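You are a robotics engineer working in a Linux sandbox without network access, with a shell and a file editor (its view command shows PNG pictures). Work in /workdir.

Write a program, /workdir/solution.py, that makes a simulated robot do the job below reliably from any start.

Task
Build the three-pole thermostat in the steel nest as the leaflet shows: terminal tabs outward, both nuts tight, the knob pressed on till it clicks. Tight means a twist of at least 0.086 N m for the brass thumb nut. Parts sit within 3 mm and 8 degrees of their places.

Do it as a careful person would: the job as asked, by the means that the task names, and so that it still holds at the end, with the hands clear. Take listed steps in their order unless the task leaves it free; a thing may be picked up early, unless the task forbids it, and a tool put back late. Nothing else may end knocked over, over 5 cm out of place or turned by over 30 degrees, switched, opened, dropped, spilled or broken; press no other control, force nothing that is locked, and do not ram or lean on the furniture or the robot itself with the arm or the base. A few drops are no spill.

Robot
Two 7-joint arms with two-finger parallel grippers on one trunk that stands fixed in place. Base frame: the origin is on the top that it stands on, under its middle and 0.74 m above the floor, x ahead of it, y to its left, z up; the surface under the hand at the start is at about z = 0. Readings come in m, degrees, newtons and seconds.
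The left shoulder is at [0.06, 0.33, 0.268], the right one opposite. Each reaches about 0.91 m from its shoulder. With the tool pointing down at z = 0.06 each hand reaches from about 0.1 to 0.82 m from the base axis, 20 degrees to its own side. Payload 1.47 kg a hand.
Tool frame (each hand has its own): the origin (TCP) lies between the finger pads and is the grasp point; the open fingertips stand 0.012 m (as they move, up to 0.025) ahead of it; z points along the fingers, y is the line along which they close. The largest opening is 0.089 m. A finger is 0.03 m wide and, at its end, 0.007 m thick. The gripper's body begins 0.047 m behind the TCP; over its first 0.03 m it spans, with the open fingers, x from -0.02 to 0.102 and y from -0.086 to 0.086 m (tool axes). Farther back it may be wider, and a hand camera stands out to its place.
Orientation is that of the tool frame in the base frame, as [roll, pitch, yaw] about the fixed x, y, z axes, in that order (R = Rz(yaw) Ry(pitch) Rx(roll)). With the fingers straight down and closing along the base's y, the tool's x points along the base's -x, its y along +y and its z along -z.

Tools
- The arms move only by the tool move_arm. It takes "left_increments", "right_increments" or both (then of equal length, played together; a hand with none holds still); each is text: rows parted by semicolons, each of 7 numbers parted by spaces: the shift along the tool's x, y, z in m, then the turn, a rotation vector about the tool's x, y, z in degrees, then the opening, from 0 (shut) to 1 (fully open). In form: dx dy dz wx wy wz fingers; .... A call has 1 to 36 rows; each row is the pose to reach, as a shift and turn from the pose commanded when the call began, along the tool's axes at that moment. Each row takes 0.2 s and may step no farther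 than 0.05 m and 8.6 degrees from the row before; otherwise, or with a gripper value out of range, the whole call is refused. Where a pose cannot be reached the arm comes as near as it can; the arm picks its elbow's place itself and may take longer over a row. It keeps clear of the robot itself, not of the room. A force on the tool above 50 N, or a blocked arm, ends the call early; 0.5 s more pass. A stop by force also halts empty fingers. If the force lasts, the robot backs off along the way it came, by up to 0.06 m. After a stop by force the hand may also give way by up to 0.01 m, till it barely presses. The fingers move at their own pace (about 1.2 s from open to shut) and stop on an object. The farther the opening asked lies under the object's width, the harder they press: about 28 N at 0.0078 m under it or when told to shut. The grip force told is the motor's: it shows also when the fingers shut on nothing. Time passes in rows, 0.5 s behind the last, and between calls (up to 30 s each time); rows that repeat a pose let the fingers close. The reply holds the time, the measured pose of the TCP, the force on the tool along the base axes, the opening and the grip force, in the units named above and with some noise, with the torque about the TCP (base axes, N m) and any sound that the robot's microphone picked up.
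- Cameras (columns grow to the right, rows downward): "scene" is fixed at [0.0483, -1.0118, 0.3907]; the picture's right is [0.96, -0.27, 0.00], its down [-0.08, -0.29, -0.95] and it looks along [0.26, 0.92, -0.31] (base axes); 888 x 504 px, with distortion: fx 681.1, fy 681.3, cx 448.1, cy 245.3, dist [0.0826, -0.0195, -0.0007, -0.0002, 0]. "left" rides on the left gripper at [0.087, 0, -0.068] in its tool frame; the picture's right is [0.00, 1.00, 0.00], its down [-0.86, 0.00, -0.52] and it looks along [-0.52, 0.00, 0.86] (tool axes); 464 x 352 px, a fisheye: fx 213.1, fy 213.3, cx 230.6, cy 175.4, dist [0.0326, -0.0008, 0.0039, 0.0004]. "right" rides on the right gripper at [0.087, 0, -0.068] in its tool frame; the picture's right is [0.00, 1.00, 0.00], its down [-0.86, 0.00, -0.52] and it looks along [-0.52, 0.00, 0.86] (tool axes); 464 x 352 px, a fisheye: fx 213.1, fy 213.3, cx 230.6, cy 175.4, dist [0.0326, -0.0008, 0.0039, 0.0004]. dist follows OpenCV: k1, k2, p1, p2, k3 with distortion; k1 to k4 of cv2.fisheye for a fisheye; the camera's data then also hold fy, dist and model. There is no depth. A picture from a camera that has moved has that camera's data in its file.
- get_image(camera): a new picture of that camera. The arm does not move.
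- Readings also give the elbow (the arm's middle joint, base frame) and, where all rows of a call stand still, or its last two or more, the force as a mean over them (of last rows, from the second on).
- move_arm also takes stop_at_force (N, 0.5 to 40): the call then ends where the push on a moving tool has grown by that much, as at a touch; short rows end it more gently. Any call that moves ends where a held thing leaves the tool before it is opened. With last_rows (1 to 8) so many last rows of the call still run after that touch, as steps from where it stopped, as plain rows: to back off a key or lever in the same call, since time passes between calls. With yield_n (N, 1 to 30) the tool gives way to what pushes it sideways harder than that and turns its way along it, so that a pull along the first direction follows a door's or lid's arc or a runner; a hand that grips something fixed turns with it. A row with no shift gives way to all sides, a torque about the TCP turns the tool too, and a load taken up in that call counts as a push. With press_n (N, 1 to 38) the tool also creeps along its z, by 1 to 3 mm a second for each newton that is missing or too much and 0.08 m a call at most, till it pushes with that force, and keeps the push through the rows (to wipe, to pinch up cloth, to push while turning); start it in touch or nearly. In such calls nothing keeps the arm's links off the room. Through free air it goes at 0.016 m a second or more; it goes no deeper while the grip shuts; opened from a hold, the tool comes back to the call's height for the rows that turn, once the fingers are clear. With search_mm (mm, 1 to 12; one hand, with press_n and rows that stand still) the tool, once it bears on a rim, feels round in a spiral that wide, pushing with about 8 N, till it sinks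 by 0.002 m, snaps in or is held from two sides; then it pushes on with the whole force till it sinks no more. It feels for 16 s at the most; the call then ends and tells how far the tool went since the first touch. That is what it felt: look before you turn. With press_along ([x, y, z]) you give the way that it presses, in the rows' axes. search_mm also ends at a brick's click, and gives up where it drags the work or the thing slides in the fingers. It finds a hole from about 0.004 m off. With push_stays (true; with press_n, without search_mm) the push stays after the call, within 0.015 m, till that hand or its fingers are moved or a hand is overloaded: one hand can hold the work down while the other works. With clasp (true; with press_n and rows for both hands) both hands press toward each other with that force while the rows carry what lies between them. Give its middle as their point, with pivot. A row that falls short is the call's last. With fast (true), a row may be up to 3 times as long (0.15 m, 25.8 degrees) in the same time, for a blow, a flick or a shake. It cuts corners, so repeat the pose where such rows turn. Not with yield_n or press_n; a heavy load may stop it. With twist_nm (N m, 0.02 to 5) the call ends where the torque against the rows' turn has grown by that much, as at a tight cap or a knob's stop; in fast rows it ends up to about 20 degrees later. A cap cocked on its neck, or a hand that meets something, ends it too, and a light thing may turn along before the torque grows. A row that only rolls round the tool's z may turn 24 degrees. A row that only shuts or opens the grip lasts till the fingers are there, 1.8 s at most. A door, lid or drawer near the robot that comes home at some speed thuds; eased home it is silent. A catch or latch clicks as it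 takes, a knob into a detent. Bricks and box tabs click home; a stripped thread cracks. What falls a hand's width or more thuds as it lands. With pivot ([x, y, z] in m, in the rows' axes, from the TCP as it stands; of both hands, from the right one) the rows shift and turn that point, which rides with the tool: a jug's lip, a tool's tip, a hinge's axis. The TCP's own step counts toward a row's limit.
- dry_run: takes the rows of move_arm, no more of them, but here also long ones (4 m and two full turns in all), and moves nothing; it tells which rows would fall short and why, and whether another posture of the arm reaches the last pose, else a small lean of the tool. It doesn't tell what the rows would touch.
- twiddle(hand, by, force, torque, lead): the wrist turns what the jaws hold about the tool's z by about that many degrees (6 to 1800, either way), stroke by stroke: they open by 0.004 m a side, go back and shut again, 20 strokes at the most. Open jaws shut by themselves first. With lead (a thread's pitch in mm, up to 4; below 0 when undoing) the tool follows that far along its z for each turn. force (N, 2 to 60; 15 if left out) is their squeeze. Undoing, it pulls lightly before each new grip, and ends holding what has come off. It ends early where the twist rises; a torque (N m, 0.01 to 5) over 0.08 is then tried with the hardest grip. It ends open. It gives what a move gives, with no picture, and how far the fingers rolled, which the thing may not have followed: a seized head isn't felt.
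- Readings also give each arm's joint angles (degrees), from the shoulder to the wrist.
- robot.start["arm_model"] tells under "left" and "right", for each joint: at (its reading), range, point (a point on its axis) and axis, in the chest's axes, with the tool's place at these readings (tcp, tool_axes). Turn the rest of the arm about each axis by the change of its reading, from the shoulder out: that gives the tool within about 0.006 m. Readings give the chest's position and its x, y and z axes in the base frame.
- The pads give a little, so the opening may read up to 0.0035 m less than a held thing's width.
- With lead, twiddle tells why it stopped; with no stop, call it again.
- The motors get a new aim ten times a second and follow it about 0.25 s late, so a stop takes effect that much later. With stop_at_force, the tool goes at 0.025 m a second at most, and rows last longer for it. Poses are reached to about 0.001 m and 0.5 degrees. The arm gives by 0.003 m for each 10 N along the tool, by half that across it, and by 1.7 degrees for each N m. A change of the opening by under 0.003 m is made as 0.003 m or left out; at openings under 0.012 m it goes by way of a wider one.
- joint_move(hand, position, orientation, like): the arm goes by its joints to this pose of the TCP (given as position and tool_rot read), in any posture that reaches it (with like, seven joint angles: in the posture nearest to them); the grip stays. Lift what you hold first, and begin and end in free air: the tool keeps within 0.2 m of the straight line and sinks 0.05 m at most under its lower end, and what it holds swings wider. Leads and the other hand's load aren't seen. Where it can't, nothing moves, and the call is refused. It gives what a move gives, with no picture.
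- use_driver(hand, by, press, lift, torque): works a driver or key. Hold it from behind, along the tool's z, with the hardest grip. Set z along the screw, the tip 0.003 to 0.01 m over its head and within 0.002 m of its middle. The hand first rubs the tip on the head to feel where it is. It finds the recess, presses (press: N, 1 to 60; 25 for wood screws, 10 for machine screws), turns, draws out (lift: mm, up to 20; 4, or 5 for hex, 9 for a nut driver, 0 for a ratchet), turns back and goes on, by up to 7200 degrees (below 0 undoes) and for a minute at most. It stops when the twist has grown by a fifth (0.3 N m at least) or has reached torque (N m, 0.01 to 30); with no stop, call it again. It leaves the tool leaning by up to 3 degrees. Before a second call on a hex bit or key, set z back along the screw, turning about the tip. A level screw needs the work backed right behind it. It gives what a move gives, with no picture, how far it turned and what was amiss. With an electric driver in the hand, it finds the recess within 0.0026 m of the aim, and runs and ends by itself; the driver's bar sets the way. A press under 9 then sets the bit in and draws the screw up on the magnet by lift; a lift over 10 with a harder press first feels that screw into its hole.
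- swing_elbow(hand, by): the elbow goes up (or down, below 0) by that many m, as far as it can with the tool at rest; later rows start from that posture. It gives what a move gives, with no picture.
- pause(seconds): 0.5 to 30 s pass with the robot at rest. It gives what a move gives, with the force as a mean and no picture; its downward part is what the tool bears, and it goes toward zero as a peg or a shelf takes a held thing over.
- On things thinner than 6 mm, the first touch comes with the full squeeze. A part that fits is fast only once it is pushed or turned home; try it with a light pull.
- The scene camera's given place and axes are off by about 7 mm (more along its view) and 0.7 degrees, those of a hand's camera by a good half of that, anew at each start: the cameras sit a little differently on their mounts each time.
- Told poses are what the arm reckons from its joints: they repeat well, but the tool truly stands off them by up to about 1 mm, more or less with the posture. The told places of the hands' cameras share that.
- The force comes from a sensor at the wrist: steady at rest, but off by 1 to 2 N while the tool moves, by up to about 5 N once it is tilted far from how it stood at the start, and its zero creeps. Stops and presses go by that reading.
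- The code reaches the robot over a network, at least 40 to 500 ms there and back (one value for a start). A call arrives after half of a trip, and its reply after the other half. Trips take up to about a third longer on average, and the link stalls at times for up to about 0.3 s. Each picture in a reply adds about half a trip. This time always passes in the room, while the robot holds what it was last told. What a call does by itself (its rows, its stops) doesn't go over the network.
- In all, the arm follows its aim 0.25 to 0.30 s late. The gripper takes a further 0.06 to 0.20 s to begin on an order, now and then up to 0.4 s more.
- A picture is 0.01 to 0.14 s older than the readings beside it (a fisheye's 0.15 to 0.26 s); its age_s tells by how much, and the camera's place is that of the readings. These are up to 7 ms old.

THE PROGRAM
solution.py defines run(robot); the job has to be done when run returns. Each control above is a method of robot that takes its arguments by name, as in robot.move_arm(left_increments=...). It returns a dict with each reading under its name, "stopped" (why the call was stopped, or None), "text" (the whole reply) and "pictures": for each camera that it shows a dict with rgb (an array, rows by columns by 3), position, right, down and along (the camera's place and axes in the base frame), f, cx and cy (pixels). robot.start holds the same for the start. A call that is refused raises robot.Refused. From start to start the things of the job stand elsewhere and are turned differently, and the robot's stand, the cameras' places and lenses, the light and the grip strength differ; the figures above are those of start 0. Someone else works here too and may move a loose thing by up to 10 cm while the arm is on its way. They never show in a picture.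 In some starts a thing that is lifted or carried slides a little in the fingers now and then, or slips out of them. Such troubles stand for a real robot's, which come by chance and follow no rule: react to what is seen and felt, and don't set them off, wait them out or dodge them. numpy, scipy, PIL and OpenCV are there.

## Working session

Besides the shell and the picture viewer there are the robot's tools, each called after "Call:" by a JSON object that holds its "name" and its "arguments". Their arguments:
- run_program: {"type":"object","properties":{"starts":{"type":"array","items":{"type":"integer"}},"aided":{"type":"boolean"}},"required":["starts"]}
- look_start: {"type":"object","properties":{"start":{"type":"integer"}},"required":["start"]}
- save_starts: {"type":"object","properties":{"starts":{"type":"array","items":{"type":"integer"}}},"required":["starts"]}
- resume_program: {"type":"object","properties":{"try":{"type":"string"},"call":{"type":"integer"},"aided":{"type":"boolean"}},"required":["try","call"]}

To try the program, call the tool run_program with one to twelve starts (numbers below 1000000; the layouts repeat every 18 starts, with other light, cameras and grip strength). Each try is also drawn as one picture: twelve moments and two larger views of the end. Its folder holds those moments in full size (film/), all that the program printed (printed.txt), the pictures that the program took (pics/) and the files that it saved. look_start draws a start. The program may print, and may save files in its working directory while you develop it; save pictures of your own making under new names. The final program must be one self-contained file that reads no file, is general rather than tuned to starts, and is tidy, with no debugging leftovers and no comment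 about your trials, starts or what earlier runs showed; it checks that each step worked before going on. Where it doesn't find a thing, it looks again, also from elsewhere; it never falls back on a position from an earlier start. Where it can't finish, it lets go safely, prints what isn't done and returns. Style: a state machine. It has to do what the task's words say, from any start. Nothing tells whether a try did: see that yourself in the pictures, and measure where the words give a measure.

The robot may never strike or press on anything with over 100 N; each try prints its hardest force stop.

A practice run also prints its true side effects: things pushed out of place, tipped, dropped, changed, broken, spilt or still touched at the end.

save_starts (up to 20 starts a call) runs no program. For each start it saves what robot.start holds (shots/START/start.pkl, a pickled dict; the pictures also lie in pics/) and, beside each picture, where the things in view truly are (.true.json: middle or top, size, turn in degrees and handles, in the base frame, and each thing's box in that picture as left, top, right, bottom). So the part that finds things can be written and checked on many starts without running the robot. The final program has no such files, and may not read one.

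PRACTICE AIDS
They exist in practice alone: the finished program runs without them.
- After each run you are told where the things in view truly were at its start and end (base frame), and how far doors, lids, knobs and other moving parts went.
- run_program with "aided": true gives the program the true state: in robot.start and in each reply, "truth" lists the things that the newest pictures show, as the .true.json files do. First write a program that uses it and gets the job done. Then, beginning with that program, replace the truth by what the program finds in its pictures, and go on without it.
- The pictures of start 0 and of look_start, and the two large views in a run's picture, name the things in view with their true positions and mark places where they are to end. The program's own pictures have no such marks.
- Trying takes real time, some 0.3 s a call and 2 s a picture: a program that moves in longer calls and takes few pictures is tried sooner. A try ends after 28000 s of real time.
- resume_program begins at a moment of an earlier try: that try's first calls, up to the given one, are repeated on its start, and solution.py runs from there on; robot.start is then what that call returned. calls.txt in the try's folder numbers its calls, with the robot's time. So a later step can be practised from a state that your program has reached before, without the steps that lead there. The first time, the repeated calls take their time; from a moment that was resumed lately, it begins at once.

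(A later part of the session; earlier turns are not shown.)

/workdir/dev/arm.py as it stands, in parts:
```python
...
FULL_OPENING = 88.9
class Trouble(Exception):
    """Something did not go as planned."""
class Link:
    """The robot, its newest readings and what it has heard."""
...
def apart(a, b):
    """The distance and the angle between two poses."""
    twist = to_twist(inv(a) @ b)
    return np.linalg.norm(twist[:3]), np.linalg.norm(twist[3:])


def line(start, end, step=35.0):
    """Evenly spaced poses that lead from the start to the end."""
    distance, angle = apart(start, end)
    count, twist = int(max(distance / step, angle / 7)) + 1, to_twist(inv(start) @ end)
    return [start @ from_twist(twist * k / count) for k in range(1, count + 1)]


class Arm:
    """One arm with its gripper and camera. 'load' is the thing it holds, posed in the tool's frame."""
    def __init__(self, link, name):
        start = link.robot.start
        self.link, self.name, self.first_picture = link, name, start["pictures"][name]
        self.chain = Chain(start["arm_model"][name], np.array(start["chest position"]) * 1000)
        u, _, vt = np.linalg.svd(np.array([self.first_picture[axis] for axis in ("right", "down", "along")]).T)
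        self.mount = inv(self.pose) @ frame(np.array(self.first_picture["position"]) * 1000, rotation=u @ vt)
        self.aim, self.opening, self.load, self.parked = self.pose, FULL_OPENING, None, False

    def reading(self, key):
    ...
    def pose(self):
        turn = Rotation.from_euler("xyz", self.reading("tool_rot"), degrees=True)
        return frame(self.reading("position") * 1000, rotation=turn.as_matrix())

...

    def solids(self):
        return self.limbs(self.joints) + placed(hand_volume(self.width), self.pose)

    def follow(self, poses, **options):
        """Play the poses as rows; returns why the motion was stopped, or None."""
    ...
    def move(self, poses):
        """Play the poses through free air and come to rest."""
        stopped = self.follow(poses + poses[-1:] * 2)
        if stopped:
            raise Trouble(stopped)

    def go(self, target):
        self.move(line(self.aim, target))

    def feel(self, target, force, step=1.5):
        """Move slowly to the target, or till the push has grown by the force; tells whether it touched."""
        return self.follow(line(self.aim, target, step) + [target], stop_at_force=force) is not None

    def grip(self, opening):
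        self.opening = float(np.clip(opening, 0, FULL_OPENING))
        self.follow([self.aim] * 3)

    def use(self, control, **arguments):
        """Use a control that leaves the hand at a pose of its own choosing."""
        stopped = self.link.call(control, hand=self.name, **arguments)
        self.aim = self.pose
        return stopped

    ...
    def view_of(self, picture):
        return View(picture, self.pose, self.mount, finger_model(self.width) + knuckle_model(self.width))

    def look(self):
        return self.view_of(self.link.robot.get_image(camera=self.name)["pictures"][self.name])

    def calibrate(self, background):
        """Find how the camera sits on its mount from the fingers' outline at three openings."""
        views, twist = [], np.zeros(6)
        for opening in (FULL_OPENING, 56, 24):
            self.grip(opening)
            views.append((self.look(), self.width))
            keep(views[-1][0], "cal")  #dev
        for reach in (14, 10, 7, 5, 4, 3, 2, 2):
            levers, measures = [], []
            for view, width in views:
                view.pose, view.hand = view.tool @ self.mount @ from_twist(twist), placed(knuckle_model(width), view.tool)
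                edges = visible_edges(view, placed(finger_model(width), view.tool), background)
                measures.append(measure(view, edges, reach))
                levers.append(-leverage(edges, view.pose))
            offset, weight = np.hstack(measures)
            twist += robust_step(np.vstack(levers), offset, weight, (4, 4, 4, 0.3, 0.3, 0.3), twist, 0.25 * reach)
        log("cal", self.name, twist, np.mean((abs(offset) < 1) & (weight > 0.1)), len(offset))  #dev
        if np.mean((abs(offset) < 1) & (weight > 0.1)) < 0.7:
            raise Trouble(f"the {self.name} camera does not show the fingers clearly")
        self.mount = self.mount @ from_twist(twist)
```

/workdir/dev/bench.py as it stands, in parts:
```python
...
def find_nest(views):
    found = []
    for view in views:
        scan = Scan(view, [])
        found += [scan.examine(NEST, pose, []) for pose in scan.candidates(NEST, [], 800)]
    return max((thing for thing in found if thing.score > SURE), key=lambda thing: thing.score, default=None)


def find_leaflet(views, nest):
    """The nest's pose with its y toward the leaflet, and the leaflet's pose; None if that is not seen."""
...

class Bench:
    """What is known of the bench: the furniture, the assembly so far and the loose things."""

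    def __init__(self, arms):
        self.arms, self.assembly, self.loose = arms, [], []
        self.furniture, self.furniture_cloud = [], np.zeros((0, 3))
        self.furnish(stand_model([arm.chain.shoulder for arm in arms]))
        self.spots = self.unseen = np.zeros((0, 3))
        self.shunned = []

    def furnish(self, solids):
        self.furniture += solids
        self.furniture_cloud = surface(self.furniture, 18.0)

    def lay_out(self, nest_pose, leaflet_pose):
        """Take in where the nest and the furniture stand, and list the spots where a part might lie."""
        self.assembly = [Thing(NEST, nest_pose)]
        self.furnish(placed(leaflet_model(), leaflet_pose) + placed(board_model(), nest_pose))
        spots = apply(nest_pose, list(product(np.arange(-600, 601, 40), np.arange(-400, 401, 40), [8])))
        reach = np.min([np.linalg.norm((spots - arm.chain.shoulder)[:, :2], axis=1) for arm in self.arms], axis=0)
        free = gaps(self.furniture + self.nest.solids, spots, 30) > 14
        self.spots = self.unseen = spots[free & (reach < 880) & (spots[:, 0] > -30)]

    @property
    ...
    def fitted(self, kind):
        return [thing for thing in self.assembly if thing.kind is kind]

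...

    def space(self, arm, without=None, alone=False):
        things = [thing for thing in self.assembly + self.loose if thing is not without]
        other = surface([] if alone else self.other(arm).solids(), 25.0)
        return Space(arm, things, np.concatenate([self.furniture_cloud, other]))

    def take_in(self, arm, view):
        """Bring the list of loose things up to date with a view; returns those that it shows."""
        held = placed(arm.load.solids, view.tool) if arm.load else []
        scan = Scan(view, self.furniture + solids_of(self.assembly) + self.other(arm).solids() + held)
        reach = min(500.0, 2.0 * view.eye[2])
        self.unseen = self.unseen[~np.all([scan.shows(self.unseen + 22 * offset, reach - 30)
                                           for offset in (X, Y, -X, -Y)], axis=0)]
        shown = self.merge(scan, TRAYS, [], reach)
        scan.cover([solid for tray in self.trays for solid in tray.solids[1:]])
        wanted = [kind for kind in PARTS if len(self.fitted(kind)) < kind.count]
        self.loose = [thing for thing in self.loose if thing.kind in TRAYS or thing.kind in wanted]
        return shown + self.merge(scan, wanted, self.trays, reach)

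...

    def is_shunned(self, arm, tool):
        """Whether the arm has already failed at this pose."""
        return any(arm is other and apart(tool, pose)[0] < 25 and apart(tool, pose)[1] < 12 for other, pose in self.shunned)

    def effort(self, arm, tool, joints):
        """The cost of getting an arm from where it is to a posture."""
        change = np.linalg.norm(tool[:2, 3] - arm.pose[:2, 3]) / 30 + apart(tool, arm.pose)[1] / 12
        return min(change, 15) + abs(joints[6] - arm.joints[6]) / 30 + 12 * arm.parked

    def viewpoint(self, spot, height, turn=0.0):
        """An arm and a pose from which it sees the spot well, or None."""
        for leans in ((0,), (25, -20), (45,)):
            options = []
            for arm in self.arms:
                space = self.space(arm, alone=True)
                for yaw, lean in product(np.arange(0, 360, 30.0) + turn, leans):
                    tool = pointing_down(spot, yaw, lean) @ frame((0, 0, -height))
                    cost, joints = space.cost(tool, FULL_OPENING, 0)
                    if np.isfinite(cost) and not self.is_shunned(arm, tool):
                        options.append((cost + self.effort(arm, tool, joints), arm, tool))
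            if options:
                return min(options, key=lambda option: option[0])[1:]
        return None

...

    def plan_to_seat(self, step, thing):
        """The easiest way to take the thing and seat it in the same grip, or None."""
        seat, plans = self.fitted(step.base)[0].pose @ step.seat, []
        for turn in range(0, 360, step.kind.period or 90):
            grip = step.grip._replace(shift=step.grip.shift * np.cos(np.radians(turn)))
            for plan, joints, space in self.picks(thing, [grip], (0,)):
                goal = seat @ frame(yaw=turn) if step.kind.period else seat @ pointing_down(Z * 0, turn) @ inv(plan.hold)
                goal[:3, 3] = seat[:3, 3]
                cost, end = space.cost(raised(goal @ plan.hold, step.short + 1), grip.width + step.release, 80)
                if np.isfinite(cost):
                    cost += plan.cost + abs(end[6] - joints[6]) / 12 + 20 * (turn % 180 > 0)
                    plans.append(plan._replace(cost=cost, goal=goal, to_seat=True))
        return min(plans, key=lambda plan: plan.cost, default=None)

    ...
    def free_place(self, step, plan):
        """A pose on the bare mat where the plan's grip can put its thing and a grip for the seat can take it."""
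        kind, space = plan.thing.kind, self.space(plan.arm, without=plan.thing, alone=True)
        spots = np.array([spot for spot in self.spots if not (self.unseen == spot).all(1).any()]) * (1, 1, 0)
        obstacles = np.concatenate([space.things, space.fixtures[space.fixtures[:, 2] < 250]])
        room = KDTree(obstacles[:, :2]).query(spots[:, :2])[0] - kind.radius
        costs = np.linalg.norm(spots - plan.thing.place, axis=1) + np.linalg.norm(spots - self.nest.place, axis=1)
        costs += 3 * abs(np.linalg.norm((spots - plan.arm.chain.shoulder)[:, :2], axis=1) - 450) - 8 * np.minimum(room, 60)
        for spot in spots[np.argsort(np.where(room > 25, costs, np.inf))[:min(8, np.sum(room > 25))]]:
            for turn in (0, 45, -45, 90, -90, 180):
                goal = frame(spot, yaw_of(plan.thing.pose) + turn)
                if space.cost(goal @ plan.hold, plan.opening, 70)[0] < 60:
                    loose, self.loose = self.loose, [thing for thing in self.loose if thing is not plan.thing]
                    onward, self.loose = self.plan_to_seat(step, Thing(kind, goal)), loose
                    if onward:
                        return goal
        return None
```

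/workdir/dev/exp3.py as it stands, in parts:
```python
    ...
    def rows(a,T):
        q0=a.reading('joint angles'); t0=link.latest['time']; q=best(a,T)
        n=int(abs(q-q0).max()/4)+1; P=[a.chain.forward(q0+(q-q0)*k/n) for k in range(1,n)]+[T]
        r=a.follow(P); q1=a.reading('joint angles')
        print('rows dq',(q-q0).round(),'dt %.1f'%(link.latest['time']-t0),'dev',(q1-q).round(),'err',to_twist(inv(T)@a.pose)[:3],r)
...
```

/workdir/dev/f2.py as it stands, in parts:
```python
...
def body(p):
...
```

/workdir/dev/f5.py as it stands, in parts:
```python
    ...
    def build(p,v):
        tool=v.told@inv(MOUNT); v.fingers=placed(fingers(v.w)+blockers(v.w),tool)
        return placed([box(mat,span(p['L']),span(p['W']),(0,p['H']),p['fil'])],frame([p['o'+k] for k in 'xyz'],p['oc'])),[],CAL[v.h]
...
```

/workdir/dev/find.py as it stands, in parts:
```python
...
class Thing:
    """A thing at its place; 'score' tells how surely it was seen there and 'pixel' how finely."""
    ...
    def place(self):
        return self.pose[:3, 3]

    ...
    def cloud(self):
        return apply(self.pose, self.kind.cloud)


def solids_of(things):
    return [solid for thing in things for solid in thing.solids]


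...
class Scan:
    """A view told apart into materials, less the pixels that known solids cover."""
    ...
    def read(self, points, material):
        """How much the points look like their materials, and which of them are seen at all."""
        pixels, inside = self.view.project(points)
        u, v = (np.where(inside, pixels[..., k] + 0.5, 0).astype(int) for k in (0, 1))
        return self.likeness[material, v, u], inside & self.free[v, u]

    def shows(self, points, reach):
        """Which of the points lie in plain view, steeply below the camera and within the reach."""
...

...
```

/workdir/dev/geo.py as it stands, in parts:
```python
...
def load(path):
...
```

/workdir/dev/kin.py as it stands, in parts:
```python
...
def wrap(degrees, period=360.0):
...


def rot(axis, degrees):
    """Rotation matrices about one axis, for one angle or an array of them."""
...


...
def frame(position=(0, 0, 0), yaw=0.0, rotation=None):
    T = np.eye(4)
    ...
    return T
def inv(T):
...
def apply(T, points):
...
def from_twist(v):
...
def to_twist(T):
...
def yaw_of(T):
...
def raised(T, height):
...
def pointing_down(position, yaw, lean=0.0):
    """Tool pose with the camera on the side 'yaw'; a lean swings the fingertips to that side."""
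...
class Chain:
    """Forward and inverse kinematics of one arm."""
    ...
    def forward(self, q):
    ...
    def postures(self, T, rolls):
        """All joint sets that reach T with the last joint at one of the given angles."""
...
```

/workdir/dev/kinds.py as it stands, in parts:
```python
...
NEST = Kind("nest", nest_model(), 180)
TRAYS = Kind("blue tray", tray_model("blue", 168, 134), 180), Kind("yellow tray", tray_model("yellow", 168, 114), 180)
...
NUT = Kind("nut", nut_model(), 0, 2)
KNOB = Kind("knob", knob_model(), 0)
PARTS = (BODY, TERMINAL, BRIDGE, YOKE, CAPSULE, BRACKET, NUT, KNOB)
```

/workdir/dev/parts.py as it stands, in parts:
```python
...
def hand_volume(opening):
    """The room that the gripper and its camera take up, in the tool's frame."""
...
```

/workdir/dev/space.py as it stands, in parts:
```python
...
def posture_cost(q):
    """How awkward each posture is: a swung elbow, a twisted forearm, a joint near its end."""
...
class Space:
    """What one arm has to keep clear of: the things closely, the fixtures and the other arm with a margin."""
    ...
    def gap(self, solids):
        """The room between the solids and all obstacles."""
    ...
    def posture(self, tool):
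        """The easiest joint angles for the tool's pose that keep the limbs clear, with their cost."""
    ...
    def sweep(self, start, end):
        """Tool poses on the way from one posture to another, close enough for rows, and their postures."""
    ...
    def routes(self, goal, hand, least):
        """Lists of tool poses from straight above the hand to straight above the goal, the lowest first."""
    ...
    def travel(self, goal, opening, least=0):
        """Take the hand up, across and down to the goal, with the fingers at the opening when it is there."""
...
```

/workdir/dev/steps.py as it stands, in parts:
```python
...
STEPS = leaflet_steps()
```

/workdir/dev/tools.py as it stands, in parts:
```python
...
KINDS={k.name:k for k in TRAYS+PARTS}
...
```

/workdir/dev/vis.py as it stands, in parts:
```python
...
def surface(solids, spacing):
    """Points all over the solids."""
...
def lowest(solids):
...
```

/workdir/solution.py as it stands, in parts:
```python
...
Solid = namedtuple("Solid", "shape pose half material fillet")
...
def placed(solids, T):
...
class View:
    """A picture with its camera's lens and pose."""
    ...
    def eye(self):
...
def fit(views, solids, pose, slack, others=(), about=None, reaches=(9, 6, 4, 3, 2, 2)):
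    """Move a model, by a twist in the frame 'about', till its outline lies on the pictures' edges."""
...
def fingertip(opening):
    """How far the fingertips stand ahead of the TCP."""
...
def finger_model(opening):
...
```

```bash
cd /workdir/dev; python - <<'E'
import re
s=open('arm.py').read()
s=s.replace('''        self.aim, self.opening, self.load, self.parked = self.pose, FULL_OPENING, None, False
''','''        self.aim, self.opening, self.load = self.pose, FULL_OPENING, None
        self.rest, self.parked = self.joints, True
''')
s=s.replace('''    def solids(self):
        return self.limbs(self.joints) + placed(hand_volume(self.width), self.pose)
''','''    def solids(self, joints):
        return self.limbs(joints) + placed(hand_volume(FULL_OPENING), self.chain.forward(joints))
''')
s=s.replace('''    def look(self):
        return self.view_of(self.link.robot.get_image(camera=self.name)["pictures"][self.name])
''','''    def look(self):
        view = self.view_of(self.link.robot.get_image(camera=self.name)["pictures"][self.name])
        keep(view, self)  #dev
        return view
''')
s=s.replace('''            keep(views[-1][0], "cal")  #dev
''','')
open('arm.py','w').write(s)

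s=open('bench.py').read()
s=s.replace('''        self.spots = self.unseen = np.zeros((0, 3))
        self.shunned = []
''','''        self.spots, self.seen_from, self.shunned = np.zeros((0, 3)), np.zeros(0), []
''')
s=s.replace('''        self.spots = self.unseen = spots[free & (reach < 880) & (spots[:, 0] > -30)]
''','''        self.spots = spots[free & (reach < 880) & (spots[:, 0] > -30)]
        self.seen_from = np.full(len(self.spots), np.inf)
        for arm in self.arms:
            arm.rest, arm.parked = self.resting_posture(arm), False

    def resting_posture(self, arm):
        """A posture in which the arm waits, drawn in and away from the nest."""
        shoulder, options = arm.chain.shoulder, []
        space = Space(arm, [], self.furniture_cloud)
        for bearing, turn in product(np.sign(shoulder[1]) * np.arange(-20, 61, 10), (0, 90, -90)):
            tool = pointing_down(shoulder * (1, 1, 0) + 280 * rot(Z, bearing) @ X + 300 * Z, bearing + turn)
            cost, joints = space.cost(tool, FULL_OPENING, 0)
            apart_from_nest = np.linalg.norm((tool[:3, 3] - self.nest.place)[:2])
            options.append((cost + abs(turn) / 30 + abs(apart_from_nest - 560) / 10, joints))
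        cost, joints = min(options, key=lambda option: option[0])
        return joints if np.isfinite(cost) else arm.joints
''')
s=s.replace('''    def space(self, arm, without=None, alone=False):
        things = [thing for thing in self.assembly + self.loose if thing is not without]
        other = surface([] if alone else self.other(arm).solids(), 25.0)
        return Space(arm, things, np.concatenate([self.furniture_cloud, other]))
''','''    def space(self, arm, without=None, now=False):
        """The room for an arm, with the other arm where it is now or where it rests."""
        things, other = [thing for thing in self.assembly + self.loose if thing is not without], self.other(arm)
        limbs = surface(other.solids(other.joints if now else other.rest), 25.0)
        return Space(arm, things, np.concatenate([self.furniture_cloud, limbs]))

    def forget(self, place, radius):
        """Count the spots round a place as not yet seen."""
        self.seen_from[np.linalg.norm((self.spots - place)[:, :2], axis=1) < radius] = np.inf
''')
s=s.replace(", alone=True","")
s=s.replace('''        held = placed(arm.load.solids, view.tool) if arm.load else []
        scan = Scan(view, self.furniture + solids_of(self.assembly) + self.other(arm).solids() + held)
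        reach = min(500.0, 2.0 * view.eye[2])
        self.unseen = self.unseen[~np.all([scan.shows(self.unseen + 22 * offset, reach - 30)
                                           for offset in (X, Y, -X, -Y)], axis=0)]
''','''        held, other = placed(arm.load.solids, view.tool) if arm.load else [], self.other(arm)
        scan = Scan(view, self.furniture + solids_of(self.assembly) + other.solids(other.joints) + held)
        reach = min(500.0, 2.0 * view.eye[2])
        seen = np.all([scan.shows(self.spots + 22 * offset, reach) for offset in (X, Y, -X, -Y)], axis=0)
        self.seen_from[seen] = np.minimum(self.seen_from, np.linalg.norm(self.spots - view.eye, axis=1))[seen]
''')
s=s.replace('''        spots = np.array([spot for spot in self.spots if not (self.unseen == spot).all(1).any()]) * (1, 1, 0)
''','''        spots = self.spots[np.isfinite(self.seen_from)] * (1, 1, 0)
''')
open('bench.py','w').write(s)
E
cat > devlog.py <<'E'
from kin import *
import pickle, time, builtins
import cv2
np.set_printoptions(precision=2,suppress=True,linewidth=220,legacy='1.25')
DEV=dict(count=0,calls=0,time=0.0,file=None,t0=time.time(),state='',job=None,save=True)
def log(*a):
    if DEV['file'] is None: return
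    print('%4d %6.1f'%(DEV['calls'],DEV['time']),*['%.2f'%x if isinstance(x,float) else x for x in a],file=DEV['file'],flush=True)
def log_call(link,control,args):
    r=link.latest; DEV['calls']+=1; DEV['time']=r['time']
    h=args.get('hand') or ('left' if 'left_increments' in args else 'right')
    extra=[l[:150] for l in r['text'].split('\n') if l and not l.startswith(('left_','right_','chest','time','truth','left joints','right joints','stops so far'))]
    opt={k:v for k,v in args.items() if not k.endswith('increments') and k not in('hand','position','orientation','like')}
    if extra or opt: log('      ~',control,opt,'z %.1f'%(r[h+'_position'][2]*1000),'F',r[h+'_wrist_force'],'w %.1f'%(r[h+'_gripper_width']*1000),extra)
def pack(things): return [(t.kind.name,t.pose,t.score,t.pixel) for t in things]
def keep(view,arm):
    DEV['count']+=1; DEV['calls']+=1
    if DEV['file'] is None or not DEV['save']: return
    b=DEV['job'].bench
    d=dict(view.__dict__); d['rgb']=cv2.imencode('.png',view.rgb.astype(np.uint8))[1]; d['hand']=[tuple(s) for s in view.hand]
    d.update(arm=arm.name,width=arm.width,load=pack([arm.load] if arm.load else []),assembly=pack(b.assembly),loose=pack(b.loose),
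             furniture=[tuple(s) for s in b.furniture],other=[tuple(s) for s in b.other(arm).solids(b.other(arm).joints)])
    name='%03d_%s'%(DEV['count'],DEV['state']); pickle.dump(d,open(name+'.pkl','wb')); log('      picture',name)
def show(things): return ' '.join('%s(%.0f,%.0f,%.0f|%.2f)'%(t.kind.name[:4],*t.place[:2],yaw_of(t.pose),t.score) for t in things)
def snapshot(job,state):
    """Lets a resumed try go on with what the job knew."""
    DEV['state']=state.__name__
    if DEV['file'] is None or not DEV['save']: return
    if state.__name__ in('choose','recover','insert','check','tighten','click','align'):
        import copy,io
        class P(pickle.Pickler):
            def persistent_id(self,o):
                if isinstance(o,Kind): return ('kind',o.name)
                if isinstance(o,Link): return ('link',)
                if isinstance(o,Step): return ('step',o.name)
                if isinstance(o,Solid): return ('solid',*o)
                if isinstance(o,(Grip,Plan)): return ('tuple',type(o).__name__,*o)
                if isinstance(o,(Thing,Arm,Bench,Chain)):
                    first=id(o) not in seen; seen[id(o)]=o
                    return ('obj',type(o).__name__,id(o),{k:v for k,v in o.__dict__.items() if k not in('first_picture','furniture_cloud')} if first else None)
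        seen={}; f=io.BytesIO(); P(f).dump((job.__dict__,state.__name__,DEV['calls'],DEV['count']))
        open('snap_%04d_%s.bin'%(DEV['calls'],state.__name__),'wb').write(f.getvalue())
def revive(robot,path):
    link=Link(robot); objs={}
    class U(pickle.Unpickler):
        def persistent_load(self,p):
            if p[0]=='kind': return {k.name:k for k in (NEST,)+TRAYS+PARTS}[p[1]]
            if p[0]=='link': return link
            if p[0]=='step': return [s for s in STEPS if s.name==p[1]][0]
            if p[0]=='solid': return Solid(*p[1:])
            if p[0]=='tuple': return globals()[p[1]](*p[2:])
            o=objs.setdefault(p[2],object.__new__(globals()[p[1]]))
            if p[3]: o.__dict__.update(p[3])
            return o
    d,state,DEV['calls'],DEV['count']=U(open(path,'rb')).load()
    job=object.__new__(Job); job.__dict__.update(d); job.bench.furnish([]); return job,getattr(job,state)
E
cat > job.py <<'E'
from bench import *
from collections import Counter

MOST_TRIES = {"orient": 5, "search": 45, "approach": 24, "grasp": 8, "align": 20, "insert": 6, "check": 8,
              "tighten": 4, "click": 4, "recover": 12}
NUT_TORQUE, THREAD_PITCH = 0.14, 0.8
KNOB_PUSHES = (12, 22, 31, 37, 42, 46)


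class Job:
    """The state machine: each state is a method that returns the next one."""

    def __init__(self, robot):
        self.link = Link(robot)
        self.arms = [Arm(self.link, name) for name in ("left", "right")]
        self.bench, self.todo, self.tries = Bench(self.arms), list(STEPS), Counter()
        self.overviews = [(arm, arm.view_of(arm.first_picture)) for arm in self.arms]
        self.uncalibrated, self.arm, self.plan = list(self.arms), self.arms[0], None
        self.hint, self.offset, self.seat = None, frame(), frame()

    def run(self, state):
        while state:
            self.tries[state.__name__] += 1
            if self.tries[state.__name__] > MOST_TRIES.get(state.__name__, np.inf):
                state = self.give_up
            log("==", state.__name__, self.todo[0].name if self.todo else "")  #dev
            snapshot(self, state)  #dev
            try:
                state = state()
            except Trouble as trouble:
                print(f"{state.__name__}: {trouble}")
                log("TROUBLE", trouble)  #dev
                state = None if state == self.give_up else self.recover

    @property
    def step(self):
        return self.todo[0]

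    def park(self, arm):
        if not arm.parked:
            self.bench.space(arm, now=True).travel(arm.chain.forward(arm.rest), FULL_OPENING)
            arm.parked = True

    def bring(self, arm, goal, opening):
        """Clear the other arm away and take this one to the goal."""
        self.park(self.bench.other(arm))
        self.arm = arm
        self.bench.space(arm, now=True).travel(goal, opening)

    def orient(self):
        """Find the nest and the leaflet, whose side tells which way round the thermostat is built."""
        views = [view for _, view in self.overviews]
        nest = find_nest(views)
        layout = nest and find_leaflet(views, nest)
        if layout:
            self.bench.lay_out(*layout)
            return self.calibrate
        for arm in self.arms:
            turn = (35, -70, 105, -140, 0)[self.tries["orient"] - 1]
            arm.go(raised(arm.aim, max(0, 460 - arm.aim[2, 3])) @ frame(yaw=turn))
            self.overviews.append((arm, arm.look()))
        return self.orient

    def calibrate(self):
        """Measure a camera's mount from the fingers' outline against the bright nest."""
        bench, nest = self.bench, self.bench.nest
        arm = min(self.uncalibrated, key=lambda arm: np.linalg.norm(arm.pose[:3, 3] - nest.place))
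        self.bring(arm, raised(bench.over_nest(arm, 250), 0), FULL_OPENING)
        view, mount = arm.look(), arm.mount
        if len(self.uncalibrated) == 2:
            nest.pose = fit([view], NEST.solids, nest.pose, (8, 8, 0.01, 0.01, 0.01, 3)).pose
            bench.take_in(arm, view)
        self.bring(arm, bench.over_nest(arm, 50), FULL_OPENING)
        close_view = arm.calibrate(nest.solids)
        views = [view for owner, view in self.overviews if owner is arm] + [view, close_view]
        for view in views:
            view.pose = view.tool @ arm.mount
        found = fit(views[-2:], NEST.solids, nest.pose, (5, 5, 0.01, 0.01, 0.01, 2))
        log("nest", to_twist(inv(nest.pose) @ found.pose), found.quality)  #dev
        if found.quality < 0.5:
            arm.mount = mount
            raise Trouble("the nest is not where it was seen")
        nest.pose = found.pose
        if len(self.uncalibrated) == 2:
            bench.loose = []
        for view in views[:-1]:
            bench.take_in(arm, view)
        self.uncalibrated.remove(arm)
        return self.calibrate if self.uncalibrated else self.choose

    def choose(self):
        """Plan how to fetch the next part."""
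        if not self.todo:
            return self.finish
        things = [thing for thing in self.bench.loose if thing.kind is self.step.kind]
        log(show(self.bench.loose))  #dev
        self.plan = self.bench.plan(self.step, things)
        return self.approach if self.plan else self.search

    def search(self):
        """Look at the nearest stretch of the bench that has not been seen well."""
        bench = self.bench
        homes = [tray.place for tray in bench.trays if tray.kind.solids[0].material == self.step.kind.home]
        if homes and self.hint is None:
            self.hint = homes[0]
            bench.forget(self.hint, 90)
        spot, height = bench.next_spot(bench.nest.place if self.hint is None else self.hint)
        viewpoint = bench.viewpoint(spot, height, 7.0 * self.tries["search"])
        log("search", spot, height, viewpoint is not None)  #dev
        if viewpoint:
            self.bring(*viewpoint, FULL_OPENING)
            bench.take_in(self.arm, self.arm.look())
        return self.choose

    def approach(self):
        """Hover over the part and look at it from near by."""
        plan, arm, bench = self.plan, self.plan.arm, self.bench
        tool = plan.thing.pose @ plan.hold
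        rise = max(plan.thing.cloud[:, 2].max() + 12, 48) - lowest(placed(hand_volume(plan.opening), tool))
        log("plan", arm.name, show([plan.thing]), plan.grip[1:], plan.opening, "cost", plan.cost, plan.to_seat, to_twist(plan.goal))  #dev
        self.bring(arm, raised(tool, rise), plan.opening)
        shown = [thing for thing in bench.take_in(arm, arm.look()) if thing.kind is plan.thing.kind]
        log("shown", show(shown))  #dev
        near = [thing for thing in shown if np.linalg.norm(thing.place - plan.thing.place) < 15]
        if not near:
            bench.loose = [thing for thing in bench.loose if thing is not plan.thing]
            self.hint = plan.thing.place
            bench.forget(self.hint, 130)
            return self.choose
        self.plan = bench.plan(self.step, near)
        if not self.plan:
            return self.choose
        distance, angle = apart(self.plan.thing.pose @ self.plan.hold, tool)
        return self.grasp if self.plan.arm is arm and distance < 12 and angle < 20 else self.approach

    def grasp(self):
        plan, arm = self.plan, self.arm
        tool = plan.thing.pose @ plan.hold
        arm.opening = plan.opening
        arm.go(raised(tool, max(4, plan.thing.kind.height - plan.grip.tip + 4)))
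        if arm.feel(tool, 9, step=3):
            raise Trouble(f"the fingers met something on their way to the {plan.thing.kind.name}")
        arm.grip(0)
        log("width", arm.width, "tool off", to_twist(inv(tool) @ arm.pose))  #dev
        if abs(arm.width - plan.grip.width + 0.5) > 2.5:
            raise Trouble(f"the fingers did not close on the {plan.thing.kind.name} as they should")
        aside = (inv(arm.pose) @ plan.thing.pose - inv(plan.hold))[:3, 3] * (1, 0, 1)
        arm.load = Thing(plan.thing.kind, frame(aside) @ inv(plan.hold))
        self.bench.loose.remove(plan.thing)
        return self.carry

    def carry(self):
        arm, plan = self.arm, self.plan
        self.bring(arm, raised(plan.goal @ inv(arm.load.pose), self.step.entry + 8 if plan.to_seat else 50), 0)
        self.make_sure_of_load()
        return self.align if plan.to_seat else self.set_down

    def make_sure_of_load(self):
        if self.arm.width < self.plan.grip.width - 4:
            raise Trouble(f"the {self.arm.load.kind.name} has left the fingers")

    def align(self):
        """See how the part sits in the fingers and where its seat is, and bring the one over the other."""
        arm, step = self.arm, self.step
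        view = arm.look()
        held = find_load(view, arm.load, arm.width, solids_of(self.bench.assembly))
        log("held", to_twist(inv(view.tool) @ held.pose @ inv(arm.load.pose)), held.quality, held.count)  #dev
        arm.load.pose = inv(view.tool) @ held.pose
        base = self.bench.fitted(step.base)[0]
        goal = inv(base.pose) @ self.plan.goal
        self.offset = self.bench.register(view, base, placed(step.kind.solids, held.pose))
        self.plan = self.plan._replace(goal=base.pose @ goal)
        self.seat = self.offset @ self.plan.goal
        distance, angle = apart(raised(self.seat, step.entry + 8), held.pose)
        log("correction", distance, angle)  #dev
        if distance < 2.5 and angle < 2:
            return self.insert
        arm.go(raised(self.seat @ inv(arm.load.pose), step.entry + 8))
        return self.align

    def height_of_load(self):
        return (inv(self.seat) @ self.arm.pose @ self.arm.load.pose)[2, 3]

    def insert(self):
        """Lower the part till it touches; from a rim, feel for the way in."""
        arm, step = self.arm, self.step
        tool = self.seat @ inv(arm.load.pose)
        arm.go(raised(tool, step.entry + 3))
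        touched = arm.feel(raised(tool, -3), 7)
        log("height", self.height_of_load(), touched, "off", to_twist(inv(self.seat) @ arm.pose @ arm.load.pose))  #dev
        if self.height_of_load() > step.short + 2:
            arm.follow([arm.aim] * 3, press_n=8, search_mm=3)
            log("height", self.height_of_load())  #dev
        self.make_sure_of_load()
        if self.height_of_load() > step.short + 2:
            arm.go(raised(arm.aim, step.entry + 8 - self.height_of_load()))
            return self.align
        return self.tighten if step.kind is NUT else self.release

    def tighten(self):
        """Run the nut down its thread till the wrist feels the torque."""
        arm = self.arm
        for _ in range(6):
            stopped = arm.use("twiddle", by=1800, lead=THREAD_PITCH, torque=NUT_TORQUE)
            log("height", self.height_of_load())  #dev
            if stopped:
                break
        arm.opening = arm.width
        if not stopped or "torque" not in stopped or self.height_of_load() > 2:
            raise Trouble("the nut does not come tight")
        return self.release

    def release(self):
        arm, step = self.arm, self.step
        arm.grip(self.plan.grip.width + step.release)
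        arm.load = None
        arm.go(raised(arm.aim, step.kind.height - self.plan.grip.tip + 12))
        return self.click if step.kind is KNOB else self.check

    def click(self):
        """Press on the knob with shut fingers, harder and harder, till it snaps home."""
        arm = self.arm
        top = self.seat @ self.plan.hold
        top[:3, 3] = apply(self.seat, (0, 0, KNOB.height + fingertip(0)))
        arm.opening = 0
        arm.go(raised(top, 12))
        arm.grip(0)
        zero, self.link.sounds = arm.force, []
        arm.feel(raised(top, -6), 4)
        for push in KNOB_PUSHES:
            if any("snap" in sound for sound in self.link.sounds):
                break
            force = arm.force - zero
            arm.move(line(arm.aim, frame((force[0] / 6.7, force[1] / 6.7, (force[2] - push) / 2.6)) @ arm.aim, 1.5))
            log("push", push, arm.force - zero, (arm.pose - top)[:3, 3])  #dev
        arm.go(raised(arm.aim, 45))
        arm.opening = 60
        arm.go(raised(top, 18))
        return self.check

    def check(self):
        """See that the part sits in its seat."""
        arm, step, bench = self.arm, self.step, self.bench
        view = arm.look()
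        base = bench.fitted(step.base)[0]
        goal = inv(base.pose) @ self.plan.goal
        self.offset = bench.register(view, base, placed(step.kind.solids, self.seat))
        self.seat = self.offset @ base.pose @ goal
        others = placed(solids_of(bench.assembly), self.offset)
        found = max((fit([view], step.kind.solids, raised(self.seat, height), (0.4, 0.4, 2, 1, 1, 2), others,
                         reaches=(5, 3, 2, 2)) for height in (0, 3, 6)), key=lambda found: found.quality)
        log("seated", to_twist(inv(self.seat) @ found.pose), found.quality, found.count)  #dev
        bench.assembly.append(Thing(step.kind, base.pose @ goal))
        self.todo.pop(0)
        self.tries.clear()
        self.hint = None
        return self.choose

    def set_down(self):
        """Put the part on a free place, to be taken anew."""
        arm, plan = self.arm, self.plan
        tool = plan.goal @ inv(arm.load.pose)
        arm.go(raised(tool, 8))
        arm.feel(raised(tool, -5), 5)
        arm.grip(plan.opening)
        self.bench.loose.append(Thing(arm.load.kind, plan.goal, pixel=9.0))
        arm.load = None
        return self.choose

    def recover(self):
        arm = self.arm
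        if arm.load and arm.width > self.plan.grip.width - 4:
            return self.carry
        if self.plan:
            self.hint = arm.pose[:3, 3] * (1, 1, 0)
            self.bench.forget(self.hint, 130)
            arm.load = None
            arm.grip(max(arm.width + 4, self.plan.opening))
        arm.go(raised(arm.aim, max(10, 130 - arm.aim[2, 3])))
        if self.uncalibrated:
            return self.calibrate if self.bench.assembly else self.orient
        self.bench.take_in(arm, arm.look())
        return self.choose

    def finish(self):
        self.park(self.arm)
        print("The thermostat is built.")

    def give_up(self):
        print("Not done:", ", ".join(step.name for step in self.todo))


def run(robot):
    DEV["file"] = open("log.txt", "w")  #dev
    if RESUME:  #dev
        DEV["job"], state = revive(robot, RESUME)  #dev
        return DEV["job"].run(state)  #dev
    job = Job(robot)
    DEV["job"] = job  #dev
    job.run(job.orient)
E
python - <<'E'
s=open('/workdir/dev/arm.py').read()
s=s.replace('''        self.mount = self.mount @ from_twist(twist)
''','''        self.mount = self.mount @ from_twist(twist)
        return View.__new__(View)
''') if False else s
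s=s.replace('''        self.mount = self.mount @ from_twist(twist)
''','''        self.mount = self.mount @ from_twist(twist)
        views[-1][0].hand += placed(finger_model(self.width), self.pose)
        return views[-1][0]
''')
open('/workdir/dev/arm.py','w').write(s)
s=open('/workdir/dev/bench.py').read()
s=s.replace('''class Bench:
''','''def find_load(view, load, width, others):
    """Where the held thing is."""
    about = view.tool @ frame((0, 0, fingertip(width) - 3))
    return fit([view], load.kind.solids, view.tool @ load.pose, (1.5, 0.5, 0.3, 0.2, 0.7, 0.5), others, about)


class Bench:
''')
s=s.replace('''    def is_shunned(''','''    def register(self, view, base, others):
        """How far off the assembly stands in this view; the base part's own play is taken up as well."""
        solids = solids_of(self.assembly)
        whole = fit([view], solids, frame(), (2, 2, 0.5, 0.15, 0.15, 1), others, frame(base.place))
        if whole.quality < 0.4:
            raise Trouble("the assembly does not look as it should")
        rest = placed(solids_of([thing for thing in self.assembly if thing is not base]), whole.pose) + others
        part = fit([view], base.kind.solids, whole.pose @ base.pose, (0.3, 0.3, 0.1, 0.02, 0.02, 0.3), rest, reaches=(3, 2, 2))
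        log("register", to_twist(inv(frame(base.place)) @ whole.pose @ frame(base.place)), whole.quality, whole.count, "base", to_twist(inv(whole.pose @ base.pose) @ part.pose), part.quality, part.count)  #dev
        if base is not self.nest:
            base.pose = inv(whole.pose) @ part.pose
        return whole.pose

    def next_spot(self, hint):
        """The spot nearest to the hint that has not been seen well, and a height to look at it from."""
        if not np.any(self.seen_from > 320):
            self.forget(hint, np.inf)
        limit, height = (470, 250) if np.any(self.seen_from > 470) else (320, 160)
        nearest = np.argmin(np.where(self.seen_from > limit, np.linalg.norm(self.spots - hint, axis=1), np.inf))
        self.seen_from[np.linalg.norm(self.spots - self.spots[nearest], axis=1) < 60] = 320
        return self.spots[nearest], height

    def over_nest(self, arm, height):
        """A pose over the empty nest, with the fingers closing along its length if they can."""
        space, options = self.space(arm), []
        for yaw in range(0, 360, 15):
            tool = self.nest.pose @ pointing_down(10 * rot(Z, yaw) @ X + height * Z, yaw)
            cost, joints = space.cost(tool, FULL_OPENING, 0)
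            if np.isfinite(cost) and not self.is_shunned(arm, tool):
                options.append((cost + self.effort(arm, tool, joints) + abs(wrap(yaw - 90, 180)), tool))
        if not options:
            raise Trouble(f"the {arm.name} hand does not reach the nest")
        return min(options, key=lambda option: option[0])[1]

    def is_shunned(''')
s=s.replace('''    def plan_to_seat(''','''    def plan(self, step, things):
        """The best plan for one of the things: to its seat if that can be done, else to a handier place."""
        for planner in (self.plan_to_seat, self.plan_to_shift):
            plans = [plan for plan in (planner(step, thing) for thing in things) if plan]
            if plans:
                return min(plans, key=lambda plan: plan.cost - 60 * plan.thing.score)
        return None

    def plan_to_seat(''')
open('/workdir/dev/bench.py','w').write(s)
E
cat > build.py <<'E'
"""python build.py [final | resume PATH]"""
import sys,re
mode=sys.argv[1] if len(sys.argv)>1 else 'dev'
mods='kin devlog vis parts find kinds arm space steps bench job'.split()
if mode=='final': mods.remove('devlog')
imports=[];body=[]
for m in mods:
    keep=[]
    for l in open(f'/workdir/dev/{m}.py').read().split('\n'):
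        if re.match(r'from \w+ import \*',l) or mode=='final' and l.endswith('#dev'): continue
        if re.match(r'(import |from \S+ import )',l):
            if l not in imports: imports.append(l)
            continue
        keep.append(l)
    body.append('\n'.join(keep).strip('\n'))
head=''
if mode!='final': body.insert(0,'RESUME = %r'%(sys.argv[2] if mode=='resume' else None))
open('/workdir/solution.py','w').write(head+'\n'.join(imports)+'\n\n'+'\n\n\n'.join(body)+'\n')
E
python build.py; python -c "import sys; sys.path.insert(0,'/workdir'); import solution"; wc -l ../solution.py
```

```text
1711 ../solution.py
```

```bash
cd /workdir/dev; cat > fake.py <<'E'
import sys; sys.path.insert(0,'/workdir/dev')
from tools import *
import job as J, bench as B
from job import *
class Fake:
    class Refused(Exception): pass
    def __init__(s,n):
        s.start=pickle.load(open(f'/workdir/shots/{n}/start.pkl','rb')); s.r=dict(s.start); s.r['text']=''; s.r['stopped']=None
        s.ch={h:Chain(s.start['arm_model'][h],np.array(s.start['chest position'])*1000) for h in('left','right')}; s.t=0
    def T(s,h): return frame(np.array(s.r[h+'_position'])*1000,rotation=Rotation.from_euler('xyz',s.r[h+'_tool_rot'],degrees=True).as_matrix())
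    def set(s,h,T,q=None):
        s.r=dict(s.r); s.r[h+'_position']=T[:3,3]/1000; s.r[h+'_tool_rot']=Rotation.from_matrix(T[:3,:3]).as_euler('xyz',degrees=True)
        if q is not None: s.r[h+'_joint angles']=q
    def move_arm(s,**k):
        h='left' if 'left_increments' in k else 'right'; rows=np.array([r.split() for r in k[h+'_increments'].split(';')],float); T0=s.T(h); last=np.zeros(6)
        q=np.array(s.r[h+'_joint angles']); P=frame()
        for r in rows:
            D=from_twist(r[:6]*(1000,1000,1000,1,1,1)); d,a=apart(P,D); P=D
            if d>50 or a>8.6: raise s.Refused('step %.1f %.1f'%(d,a))
            if d+a>1e-3:
                Q=s.ch[h].postures(T0@D,np.arange(-170,171.,2))
                if len(Q): q=Q[np.argmin(np.linalg.norm(Q-q,axis=1)+0.3*posture_cost(Q))]
                else: print('   unreachable row',h,(T0@D)[:3,3].round())
        s.set(h,T0@D,q); s.t+=0.2*len(rows)+0.7; s.r['time']=s.t
        s.r[h+'_gripper_width']=max(rows[-1,6]*0.0889,s.width/1000 if rows[-1,6]==0 else 0); return s.r
    def joint_move(s,hand,position,orientation,like):
        s.set(hand,s.ch[hand].forward(np.array(like)),np.array(like)); s.swings+=1; return s.r
class Test(Job):
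    def orient(s):
        s.bench.lay_out(*FURN[s.n]); s.bench.loose=[Thing(KINDS[k],P) for k,P in layout(s.n)]; s.bench.seen_from[:]=100
        s.bench.take_in=lambda arm,view: s.bench.loose
        for a in s.arms: a.look=lambda: None
        return s.calibrate
    def calibrate(s):
        for a in sorted(s.arms,key=lambda arm: np.linalg.norm(arm.pose[:3, 3] - s.bench.nest.place)):
            s.bring(a,s.bench.over_nest(a,250),88.9); s.bring(a,s.bench.over_nest(a,50),88.9)
        s.uncalibrated=[]; return s.choose
    def search(s): s.notes.append('NOPLAN '+s.step.name); s.todo[0]=s.step; s.seat=s.bench.fitted(s.step.base)[0].pose@s.step.seat; s.bench.loose=[t for t in s.bench.loose if t is not next((t for t in s.bench.loose if t.kind is s.step.kind),None)]; return s.check
    def grasp(s):
        s.link.robot.width=s.plan.grip.width; p=s.plan
        s.notes.append('%s%s%d%s'%(s.step.name[:2],p.arm.name[0].upper(),p.cost,'' if p.to_seat else '*shift(%d,%d)'%tuple(p.goal[:2,3])))
        return super().grasp()
    def align(s): s.seat=s.plan.goal; s.arm.go(s.seat@s.plan.hold); s.arm.grip(s.plan.grip.width+s.step.release); s.arm.load=None; s.arm.go(raised(s.arm.aim,20)); return s.check
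    def check(s):
        s.bench.assembly.append(Thing(s.step.kind,s.seat)); s.todo.pop(0); s.tries.clear(); return s.choose
FURN=pickle.load(open('/workdir/dev/furn.pkl','rb'))
if __name__=='__main__':
    verbose='-v' in sys.argv; DEV['save']=False
    for n in [int(a) for a in sys.argv[1:] if a!='-v']:
        t=time.time(); r=Fake(n); r.swings=0; r.width=0; j=Test(r); j.n=n; j.notes=[]; DEV['job']=j; DEV['file']=sys.stdout if verbose else None
        j.run(j.orient); print(n,'t%.0f cpu%.0f sw%d'%(r.t,time.time()-t,r.swings),*j.notes,flush=True)
E
time python fake.py 0 2>&1 | tail -30
```

```text
The thermostat is built.
0 t431 cpu36 sw20 swR15 teR40 teL27 teL43 teL32 teR34 teR35 brR18 brR31 brR27 yoL11 caR10 brR17 nuR16 nuL7 knL3
real	0m36.586s
user	0m36.680s
sys	0m0.088s
```

```bash
cd /workdir/dev; export OMP_NUM_THREADS=1 OPENBLAS_NUM_THREADS=1; (python fake.py 1 2 3 4 5 6 7 8 > /tmp/fa.txt 2>&1 &); python fake.py 9 10 11 12 13 14 15 16 17 > /tmp/fb.txt 2>&1; sleep 20; cat /tmp/fa.txt /tmp/fb.txt | grep -v "is built" | cut -c1-230 | uniq -c | head -70
```

```text
      1 1 t433 cpu64 sw25 swL13 teR42 teR32 teR45 teR28 teR39 teR51 brR16 brR31 brR29 yoR15 caL11 brL14 nuL13 nuL21*shift(211,-84) nuL11 knL13
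      1 2 t449 cpu56 sw19 swR7 teR28 teR46 teR28 teR40 teR46 teR37 brR16 brR26 brR36 yoL8 caL6 brR18 nuR31 nuR73*shift(495,-177) nuL8 knR15
     13 calibrate: no free way for the right hand
      1 Not done: switch body, terminal 1, terminal 2, terminal 3, terminal 4, terminal 5, terminal 6, bridge 1, bridge 2, bridge 3, yoke, capsule, bracket, nut 1, nut 2, knob
      1 3 t117 cpu22 sw12
      1 4 t465 cpu63 sw17 swL7 teL38 teL28 teL39 teL27 teL37 teL27 brL14 brL25 brL25 yoR7 caR19 brL11 nuL20*shift(260,-79) nuL8 nuR33*shift(501,-398) nuR8 knR0
     13 calibrate: no free way for the left hand
      1 Not done: switch body, terminal 1, terminal 2, terminal 3, terminal 4, terminal 5, terminal 6, bridge 1, bridge 2, bridge 3, yoke, capsule, bracket, nut 1, nut 2, knob
      1 5 t113 cpu21 sw1
      1 6 t434 cpu47 sw20 swR22 teR33 teR36 teR33 teR35 teR32 teR36 brR13 brR40 brR26 yoR7 caR15 brR98*shift(498,-308) brR12 nuR11 nuR69 knL1
      1 7 t444 cpu33 sw21 swR11 teR42 teR30 teR65 teR30 teR55 teR27 brR16 brR28 brR31 yoL9 caL27 brL9 nuR11 nuR71 knR6
      1 8 t433 cpu37 sw14 swR18 teR30 teR41 teR30 teR42 teR28 teR39 brR25 brR39 brR39 yoR19 caR13 brL11 nuR12 nuR73 knR6
      1 9 t448 cpu45 sw14 swL35*shift(498,357) swL7 teR39 teR28 teR40 teR29 teR37 teR27 brR17 brL28 brL28 yoL9 caL23 brL14 nuL6 nuL21 knL2
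     13 carry: no free way for the right hand
      1 Not done: bridge 3, yoke, capsule, bracket, nut 1, nut 2, knob
      1 10 t287 cpu15 sw9 swL83 teR31 teR40 teR32 teR41 teR29 teR39 brR14 brR26 brR34
      1 11 t475 cpu58 sw23 swR8 teR29 teR39 teR30 teR40 teR28 teR37 brR18 brR29 brR29 yoL13 caR5 brR15 nuR13 nuR75*shift(449,-98) nuR9 knL1
      1 12 t427 cpu61 sw20 swR8 teR32 teR39 teR30 teR40 teR40 teR37 brR20 brR30 brR26 yoR15 caR8 brL15 nuL18 nuL33*shift(205,-91) nuL7 knL1
      1 13 t434 cpu28 sw11 swL9 teR41 teR30 teR39 teR31 teR37 teR29 brR15 brR26 brL29 yoL8 caL11 brR16 nuR7 nuR42 knR3
      1 14 t474 cpu36 sw21 swR25*shift(115,114) swR15 teR50 teR29 teR45 teR29 teR47 teR26 brR15 brR25 brR28 yoR72 caL18 brL13 nuL7 nuL9 knR4
     13 approach: no free way for the right hand
      1 Not done: switch body, terminal 1, terminal 2, terminal 3, terminal 4, terminal 5, terminal 6, bridge 1, bridge 2, bridge 3, yoke, capsule, bracket, nut 1, nut 2, knob
      1 15 t77 cpu9 sw3
      1 16 t437 cpu32 sw19 swL25 teL45 teL35 teL41 teL33 teL47 teR27 brR13 brR25 brR25 yoR17 caR20 brL13 nuL7 nuR13 knR2
      1 17 t410 cpu39 sw23 swL34 teL28 teL49 teL41 teL55 teL27 teR35 brR14 brR26 brR26 yoR12 caR12 brL12 nuL7 nuL7 knL1
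```

```bash
cd /workdir/dev; export OMP_NUM_THREADS=1; cat > /tmp/r1.py <<'E'
import sys; sys.path.insert(0,'/workdir/dev')
from fake import *
import space as S
n=int(sys.argv[1]); r=Fake(n); r.swings=0; r.width=0; j=Test(r); j.n=n; j.notes=[]; DEV['job']=j; DEV['save']=False
orig=Space.travel
def travel(s,goal,opening,least=0):
    try: return orig(s,goal,opening,least)
    except Trouble as e:
        arm=s.arm; o=j.bench.other(arm); print(e,'from',arm.aim[:3,3].round(),arm.joints.round(),'to',goal[:3,3].round(),'other',o.pose[:3,3].round(),o.joints.round(),'rest',arm.chain.forward(arm.rest)[:3,3].round(),arm.rest.round())
        hand=hand_volume(max(opening,arm.width))+(arm.load.solids if arm.load else [])
        for route in list(s.routes(goal,hand,least))[::2]:
            P=[s.posture(T)[0] for T in route]
            if any(q is None for q in P): print('  none',[q is None for q in P],[T[:3,3].round() for T in route]); continue
            out=[]
            for a,b in zip(P,P[1:]):
                for T,q in zip(*s.sweep(a,b)): out.append((s.gap(placed(hand,T)),s.gap(arm.limbs(q)),lowest(placed(hand,T)),*T[:3,3]))
            out=np.array(out); print('  ',route[-1][2,3].round(),P[0].round(),P[-1].round(),'hand',out[np.argmin(out[:,0])].round(),'limb',out[np.argmin(out[:,1])].round(),'low',out[:,2].min().round())
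        raise SystemExit
Space.travel=travel
j.run(j.orient)
E
for n in 3 5 10 15; do echo == $n; python /tmp/r1.py $n; done 2>&1 | cut -c1-260
```

```text
== 3
no free way for the right hand from [394. -19.  50.] [ 46.  15.  -3. 132.   2.  34. -48.] to [ 200. -572.  300.] other [274. 510. 300.] [-66. -42.  19. 139.  13.  82. -14.] rest [ 200. -572.  300.] [-60. -40.   0. 139.   0.  80.   0.]
   300.0 [ 44.  13.  -1. 131.   0.  36. -47.] [-60. -40.   0. 139.   0.  80.   0.] hand [ -55.  -73.  228.  388. -479.  239.] limb [ -55.  -73.  228.  388. -479.  239.] low 52.0
   300.0 [ 46.   3.  -3. 127.   0.  49. -47.] [-60. -40.   0. 139.   0.  80.   0.] hand [ -48.  -59.  247.  392. -456.  259.] limb [ -43.  -61.  252.  378. -474.  263.] low 135.0
   300.0 [ 40.  -4.   2. 111.   0.  73. -47.] [-60. -40.   0. 139.   0.  80.   0.] hand [ -50.  -29.  297.  347. -493.  309.] limb [ -50.  -29.  297.  347. -493.  309.] low 280.0
   300.0 [ 44.   7.  -1. 129.   0.  44. -47.] [-60. -40.   0. 139.   0.  80.   0.] hand [ -42.  -34.  289.  393. -490.  300.] limb [ -42.  -34.  289.  393. -490.  300.] low 100.0
   300.0 [ 36.  -2.   6. 122.   0.  60. -47.] [-60. -40.   0. 139.   0.  80.   0.] hand [ -42.  -34.  289.  393. -490.  300.] limb [ -42.  -34.  289.  393. -490.  300.] low 200.0
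== 5
no free way for the left hand from [497.  11.  50.] [ 35.  27.   2. 112.  -1.  41. -54.] to [200. 573. 300.] other [ 275. -510.  300.] [-36. -40.  -3. 139.  -2.  81.   2.] rest [200. 573. 300.] [-60. -40.  -0. 139.  -0.  80.   0.]
   300.0 [ 37.  26.  -1. 111.   0.  43. -55.] [-60. -40.  -0. 139.  -0.  80.   0.] hand [-59. -75. 230. 447. 465. 241.] limb [-59. -75. 230. 447. 465. 241.] low 52.0
   300.0 [ 37.  18.  -1. 107.   0.  54. -55.] [-60. -40.  -0. 139.  -0.  80.   0.] hand [-50. -52. 263. 418. 480. 274.] limb [-47. -54. 259. 434. 464. 270.] low 135.0
   300.0 [ 38.  12.  -2.  91.   0.  76. -55.] [-60. -40.  -0. 139.  -0.  80.   0.] hand [-49. -17. 314. 409. 477. 325.] limb [-39. -17. 312. 376. 505. 323.] low 280.0
   300.0 [ 37.  21.  -1. 110.   0.  49. -55.] [-60. -40.  -0. 139.  -0.  80.   0.] hand [-42. -35. 289. 398. 480. 300.] limb [-42. -35. 289. 398. 480. 300.] low 100.0
   300.0 [ 37.  14.  -1. 102.   0.  64. -55.] [-60. -40.  -0. 139.  -0.  80.   0.] hand [-42. -35. 289. 398. 480. 300.] limb [-42. -35. 289. 398. 480. 300.] low 200.0
== 10
no free way for the right hand from [406. 290.  52.] [ 57.  64.   9.  47.  -9.  69. -30.] to [328. -21.  83.] other [240. 544. 300.] [-50. -40.  -0. 139.  -0.  80.   0.] rest [ 240. -545.  300.] [-50. -40.  -0. 139.  -0.  80.   0.]
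   100.0 [ 61.  62.   1.  43.  -1.  75. -33.] [ 16.   1.  33. 140.  -0.  40. -41.] hand [  4.  12.  52. 328. -21. 100.] limb [ 12.  12.  52. 406. 290. 100.] low 52.0
  none [True, False] [array([406., 290., 183.]), array([328., -21., 183.])]
  none [True, False] [array([406., 290., 328.]), array([328., -21., 328.])]
  none [True, False, False, False] [array([406., 290., 148.]), array([240.,  -7., 300.]), array([302., -51., 300.]), array([328., -21., 148.])]
  none [True, False, False, False] [array([406., 290., 248.]), array([240.,  -7., 300.]), array([302., -51., 300.]), array([328., -21., 248.])]
== 15
no free way for the right hand from [ 200. -573.  300.] [-64. -40.   3. 139.   2.  81.  -2.] to [322. 293. 102.] other [323. 426. 300.] [-20. -40.  -0. 139.  -0.  80.   0.] rest [ 200. -573.  300.] [-60. -40.  -0. 139.  -0.  80.   0.]
   102.0 [-60. -40.  -0. 139.  -0.  80.   0.] [68. 49. -0. 65.  0. 66. 41.] hand [-16.   2.  91. 322. 293. 102.] limb [-16.   2.  91. 322. 293. 102.] low 91.0
  none [False, True] [array([ 200., -573.,  300.]), array([322., 293., 146.])]
  none [False, True] [array([ 200., -573.,  300.]), array([322., 293., 291.])]
  none [False, False, False, True] [array([ 200., -573.,  300.]), array([ 245., -651.,  300.]), array([203.,  11., 300.]), array([322., 293., 111.])]
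  none [False, False, False, True] [array([ 200., -573.,  300.]), array([ 245., -651.,  300.]), array([203.,  11., 300.]), array([322., 293., 211.])]
```

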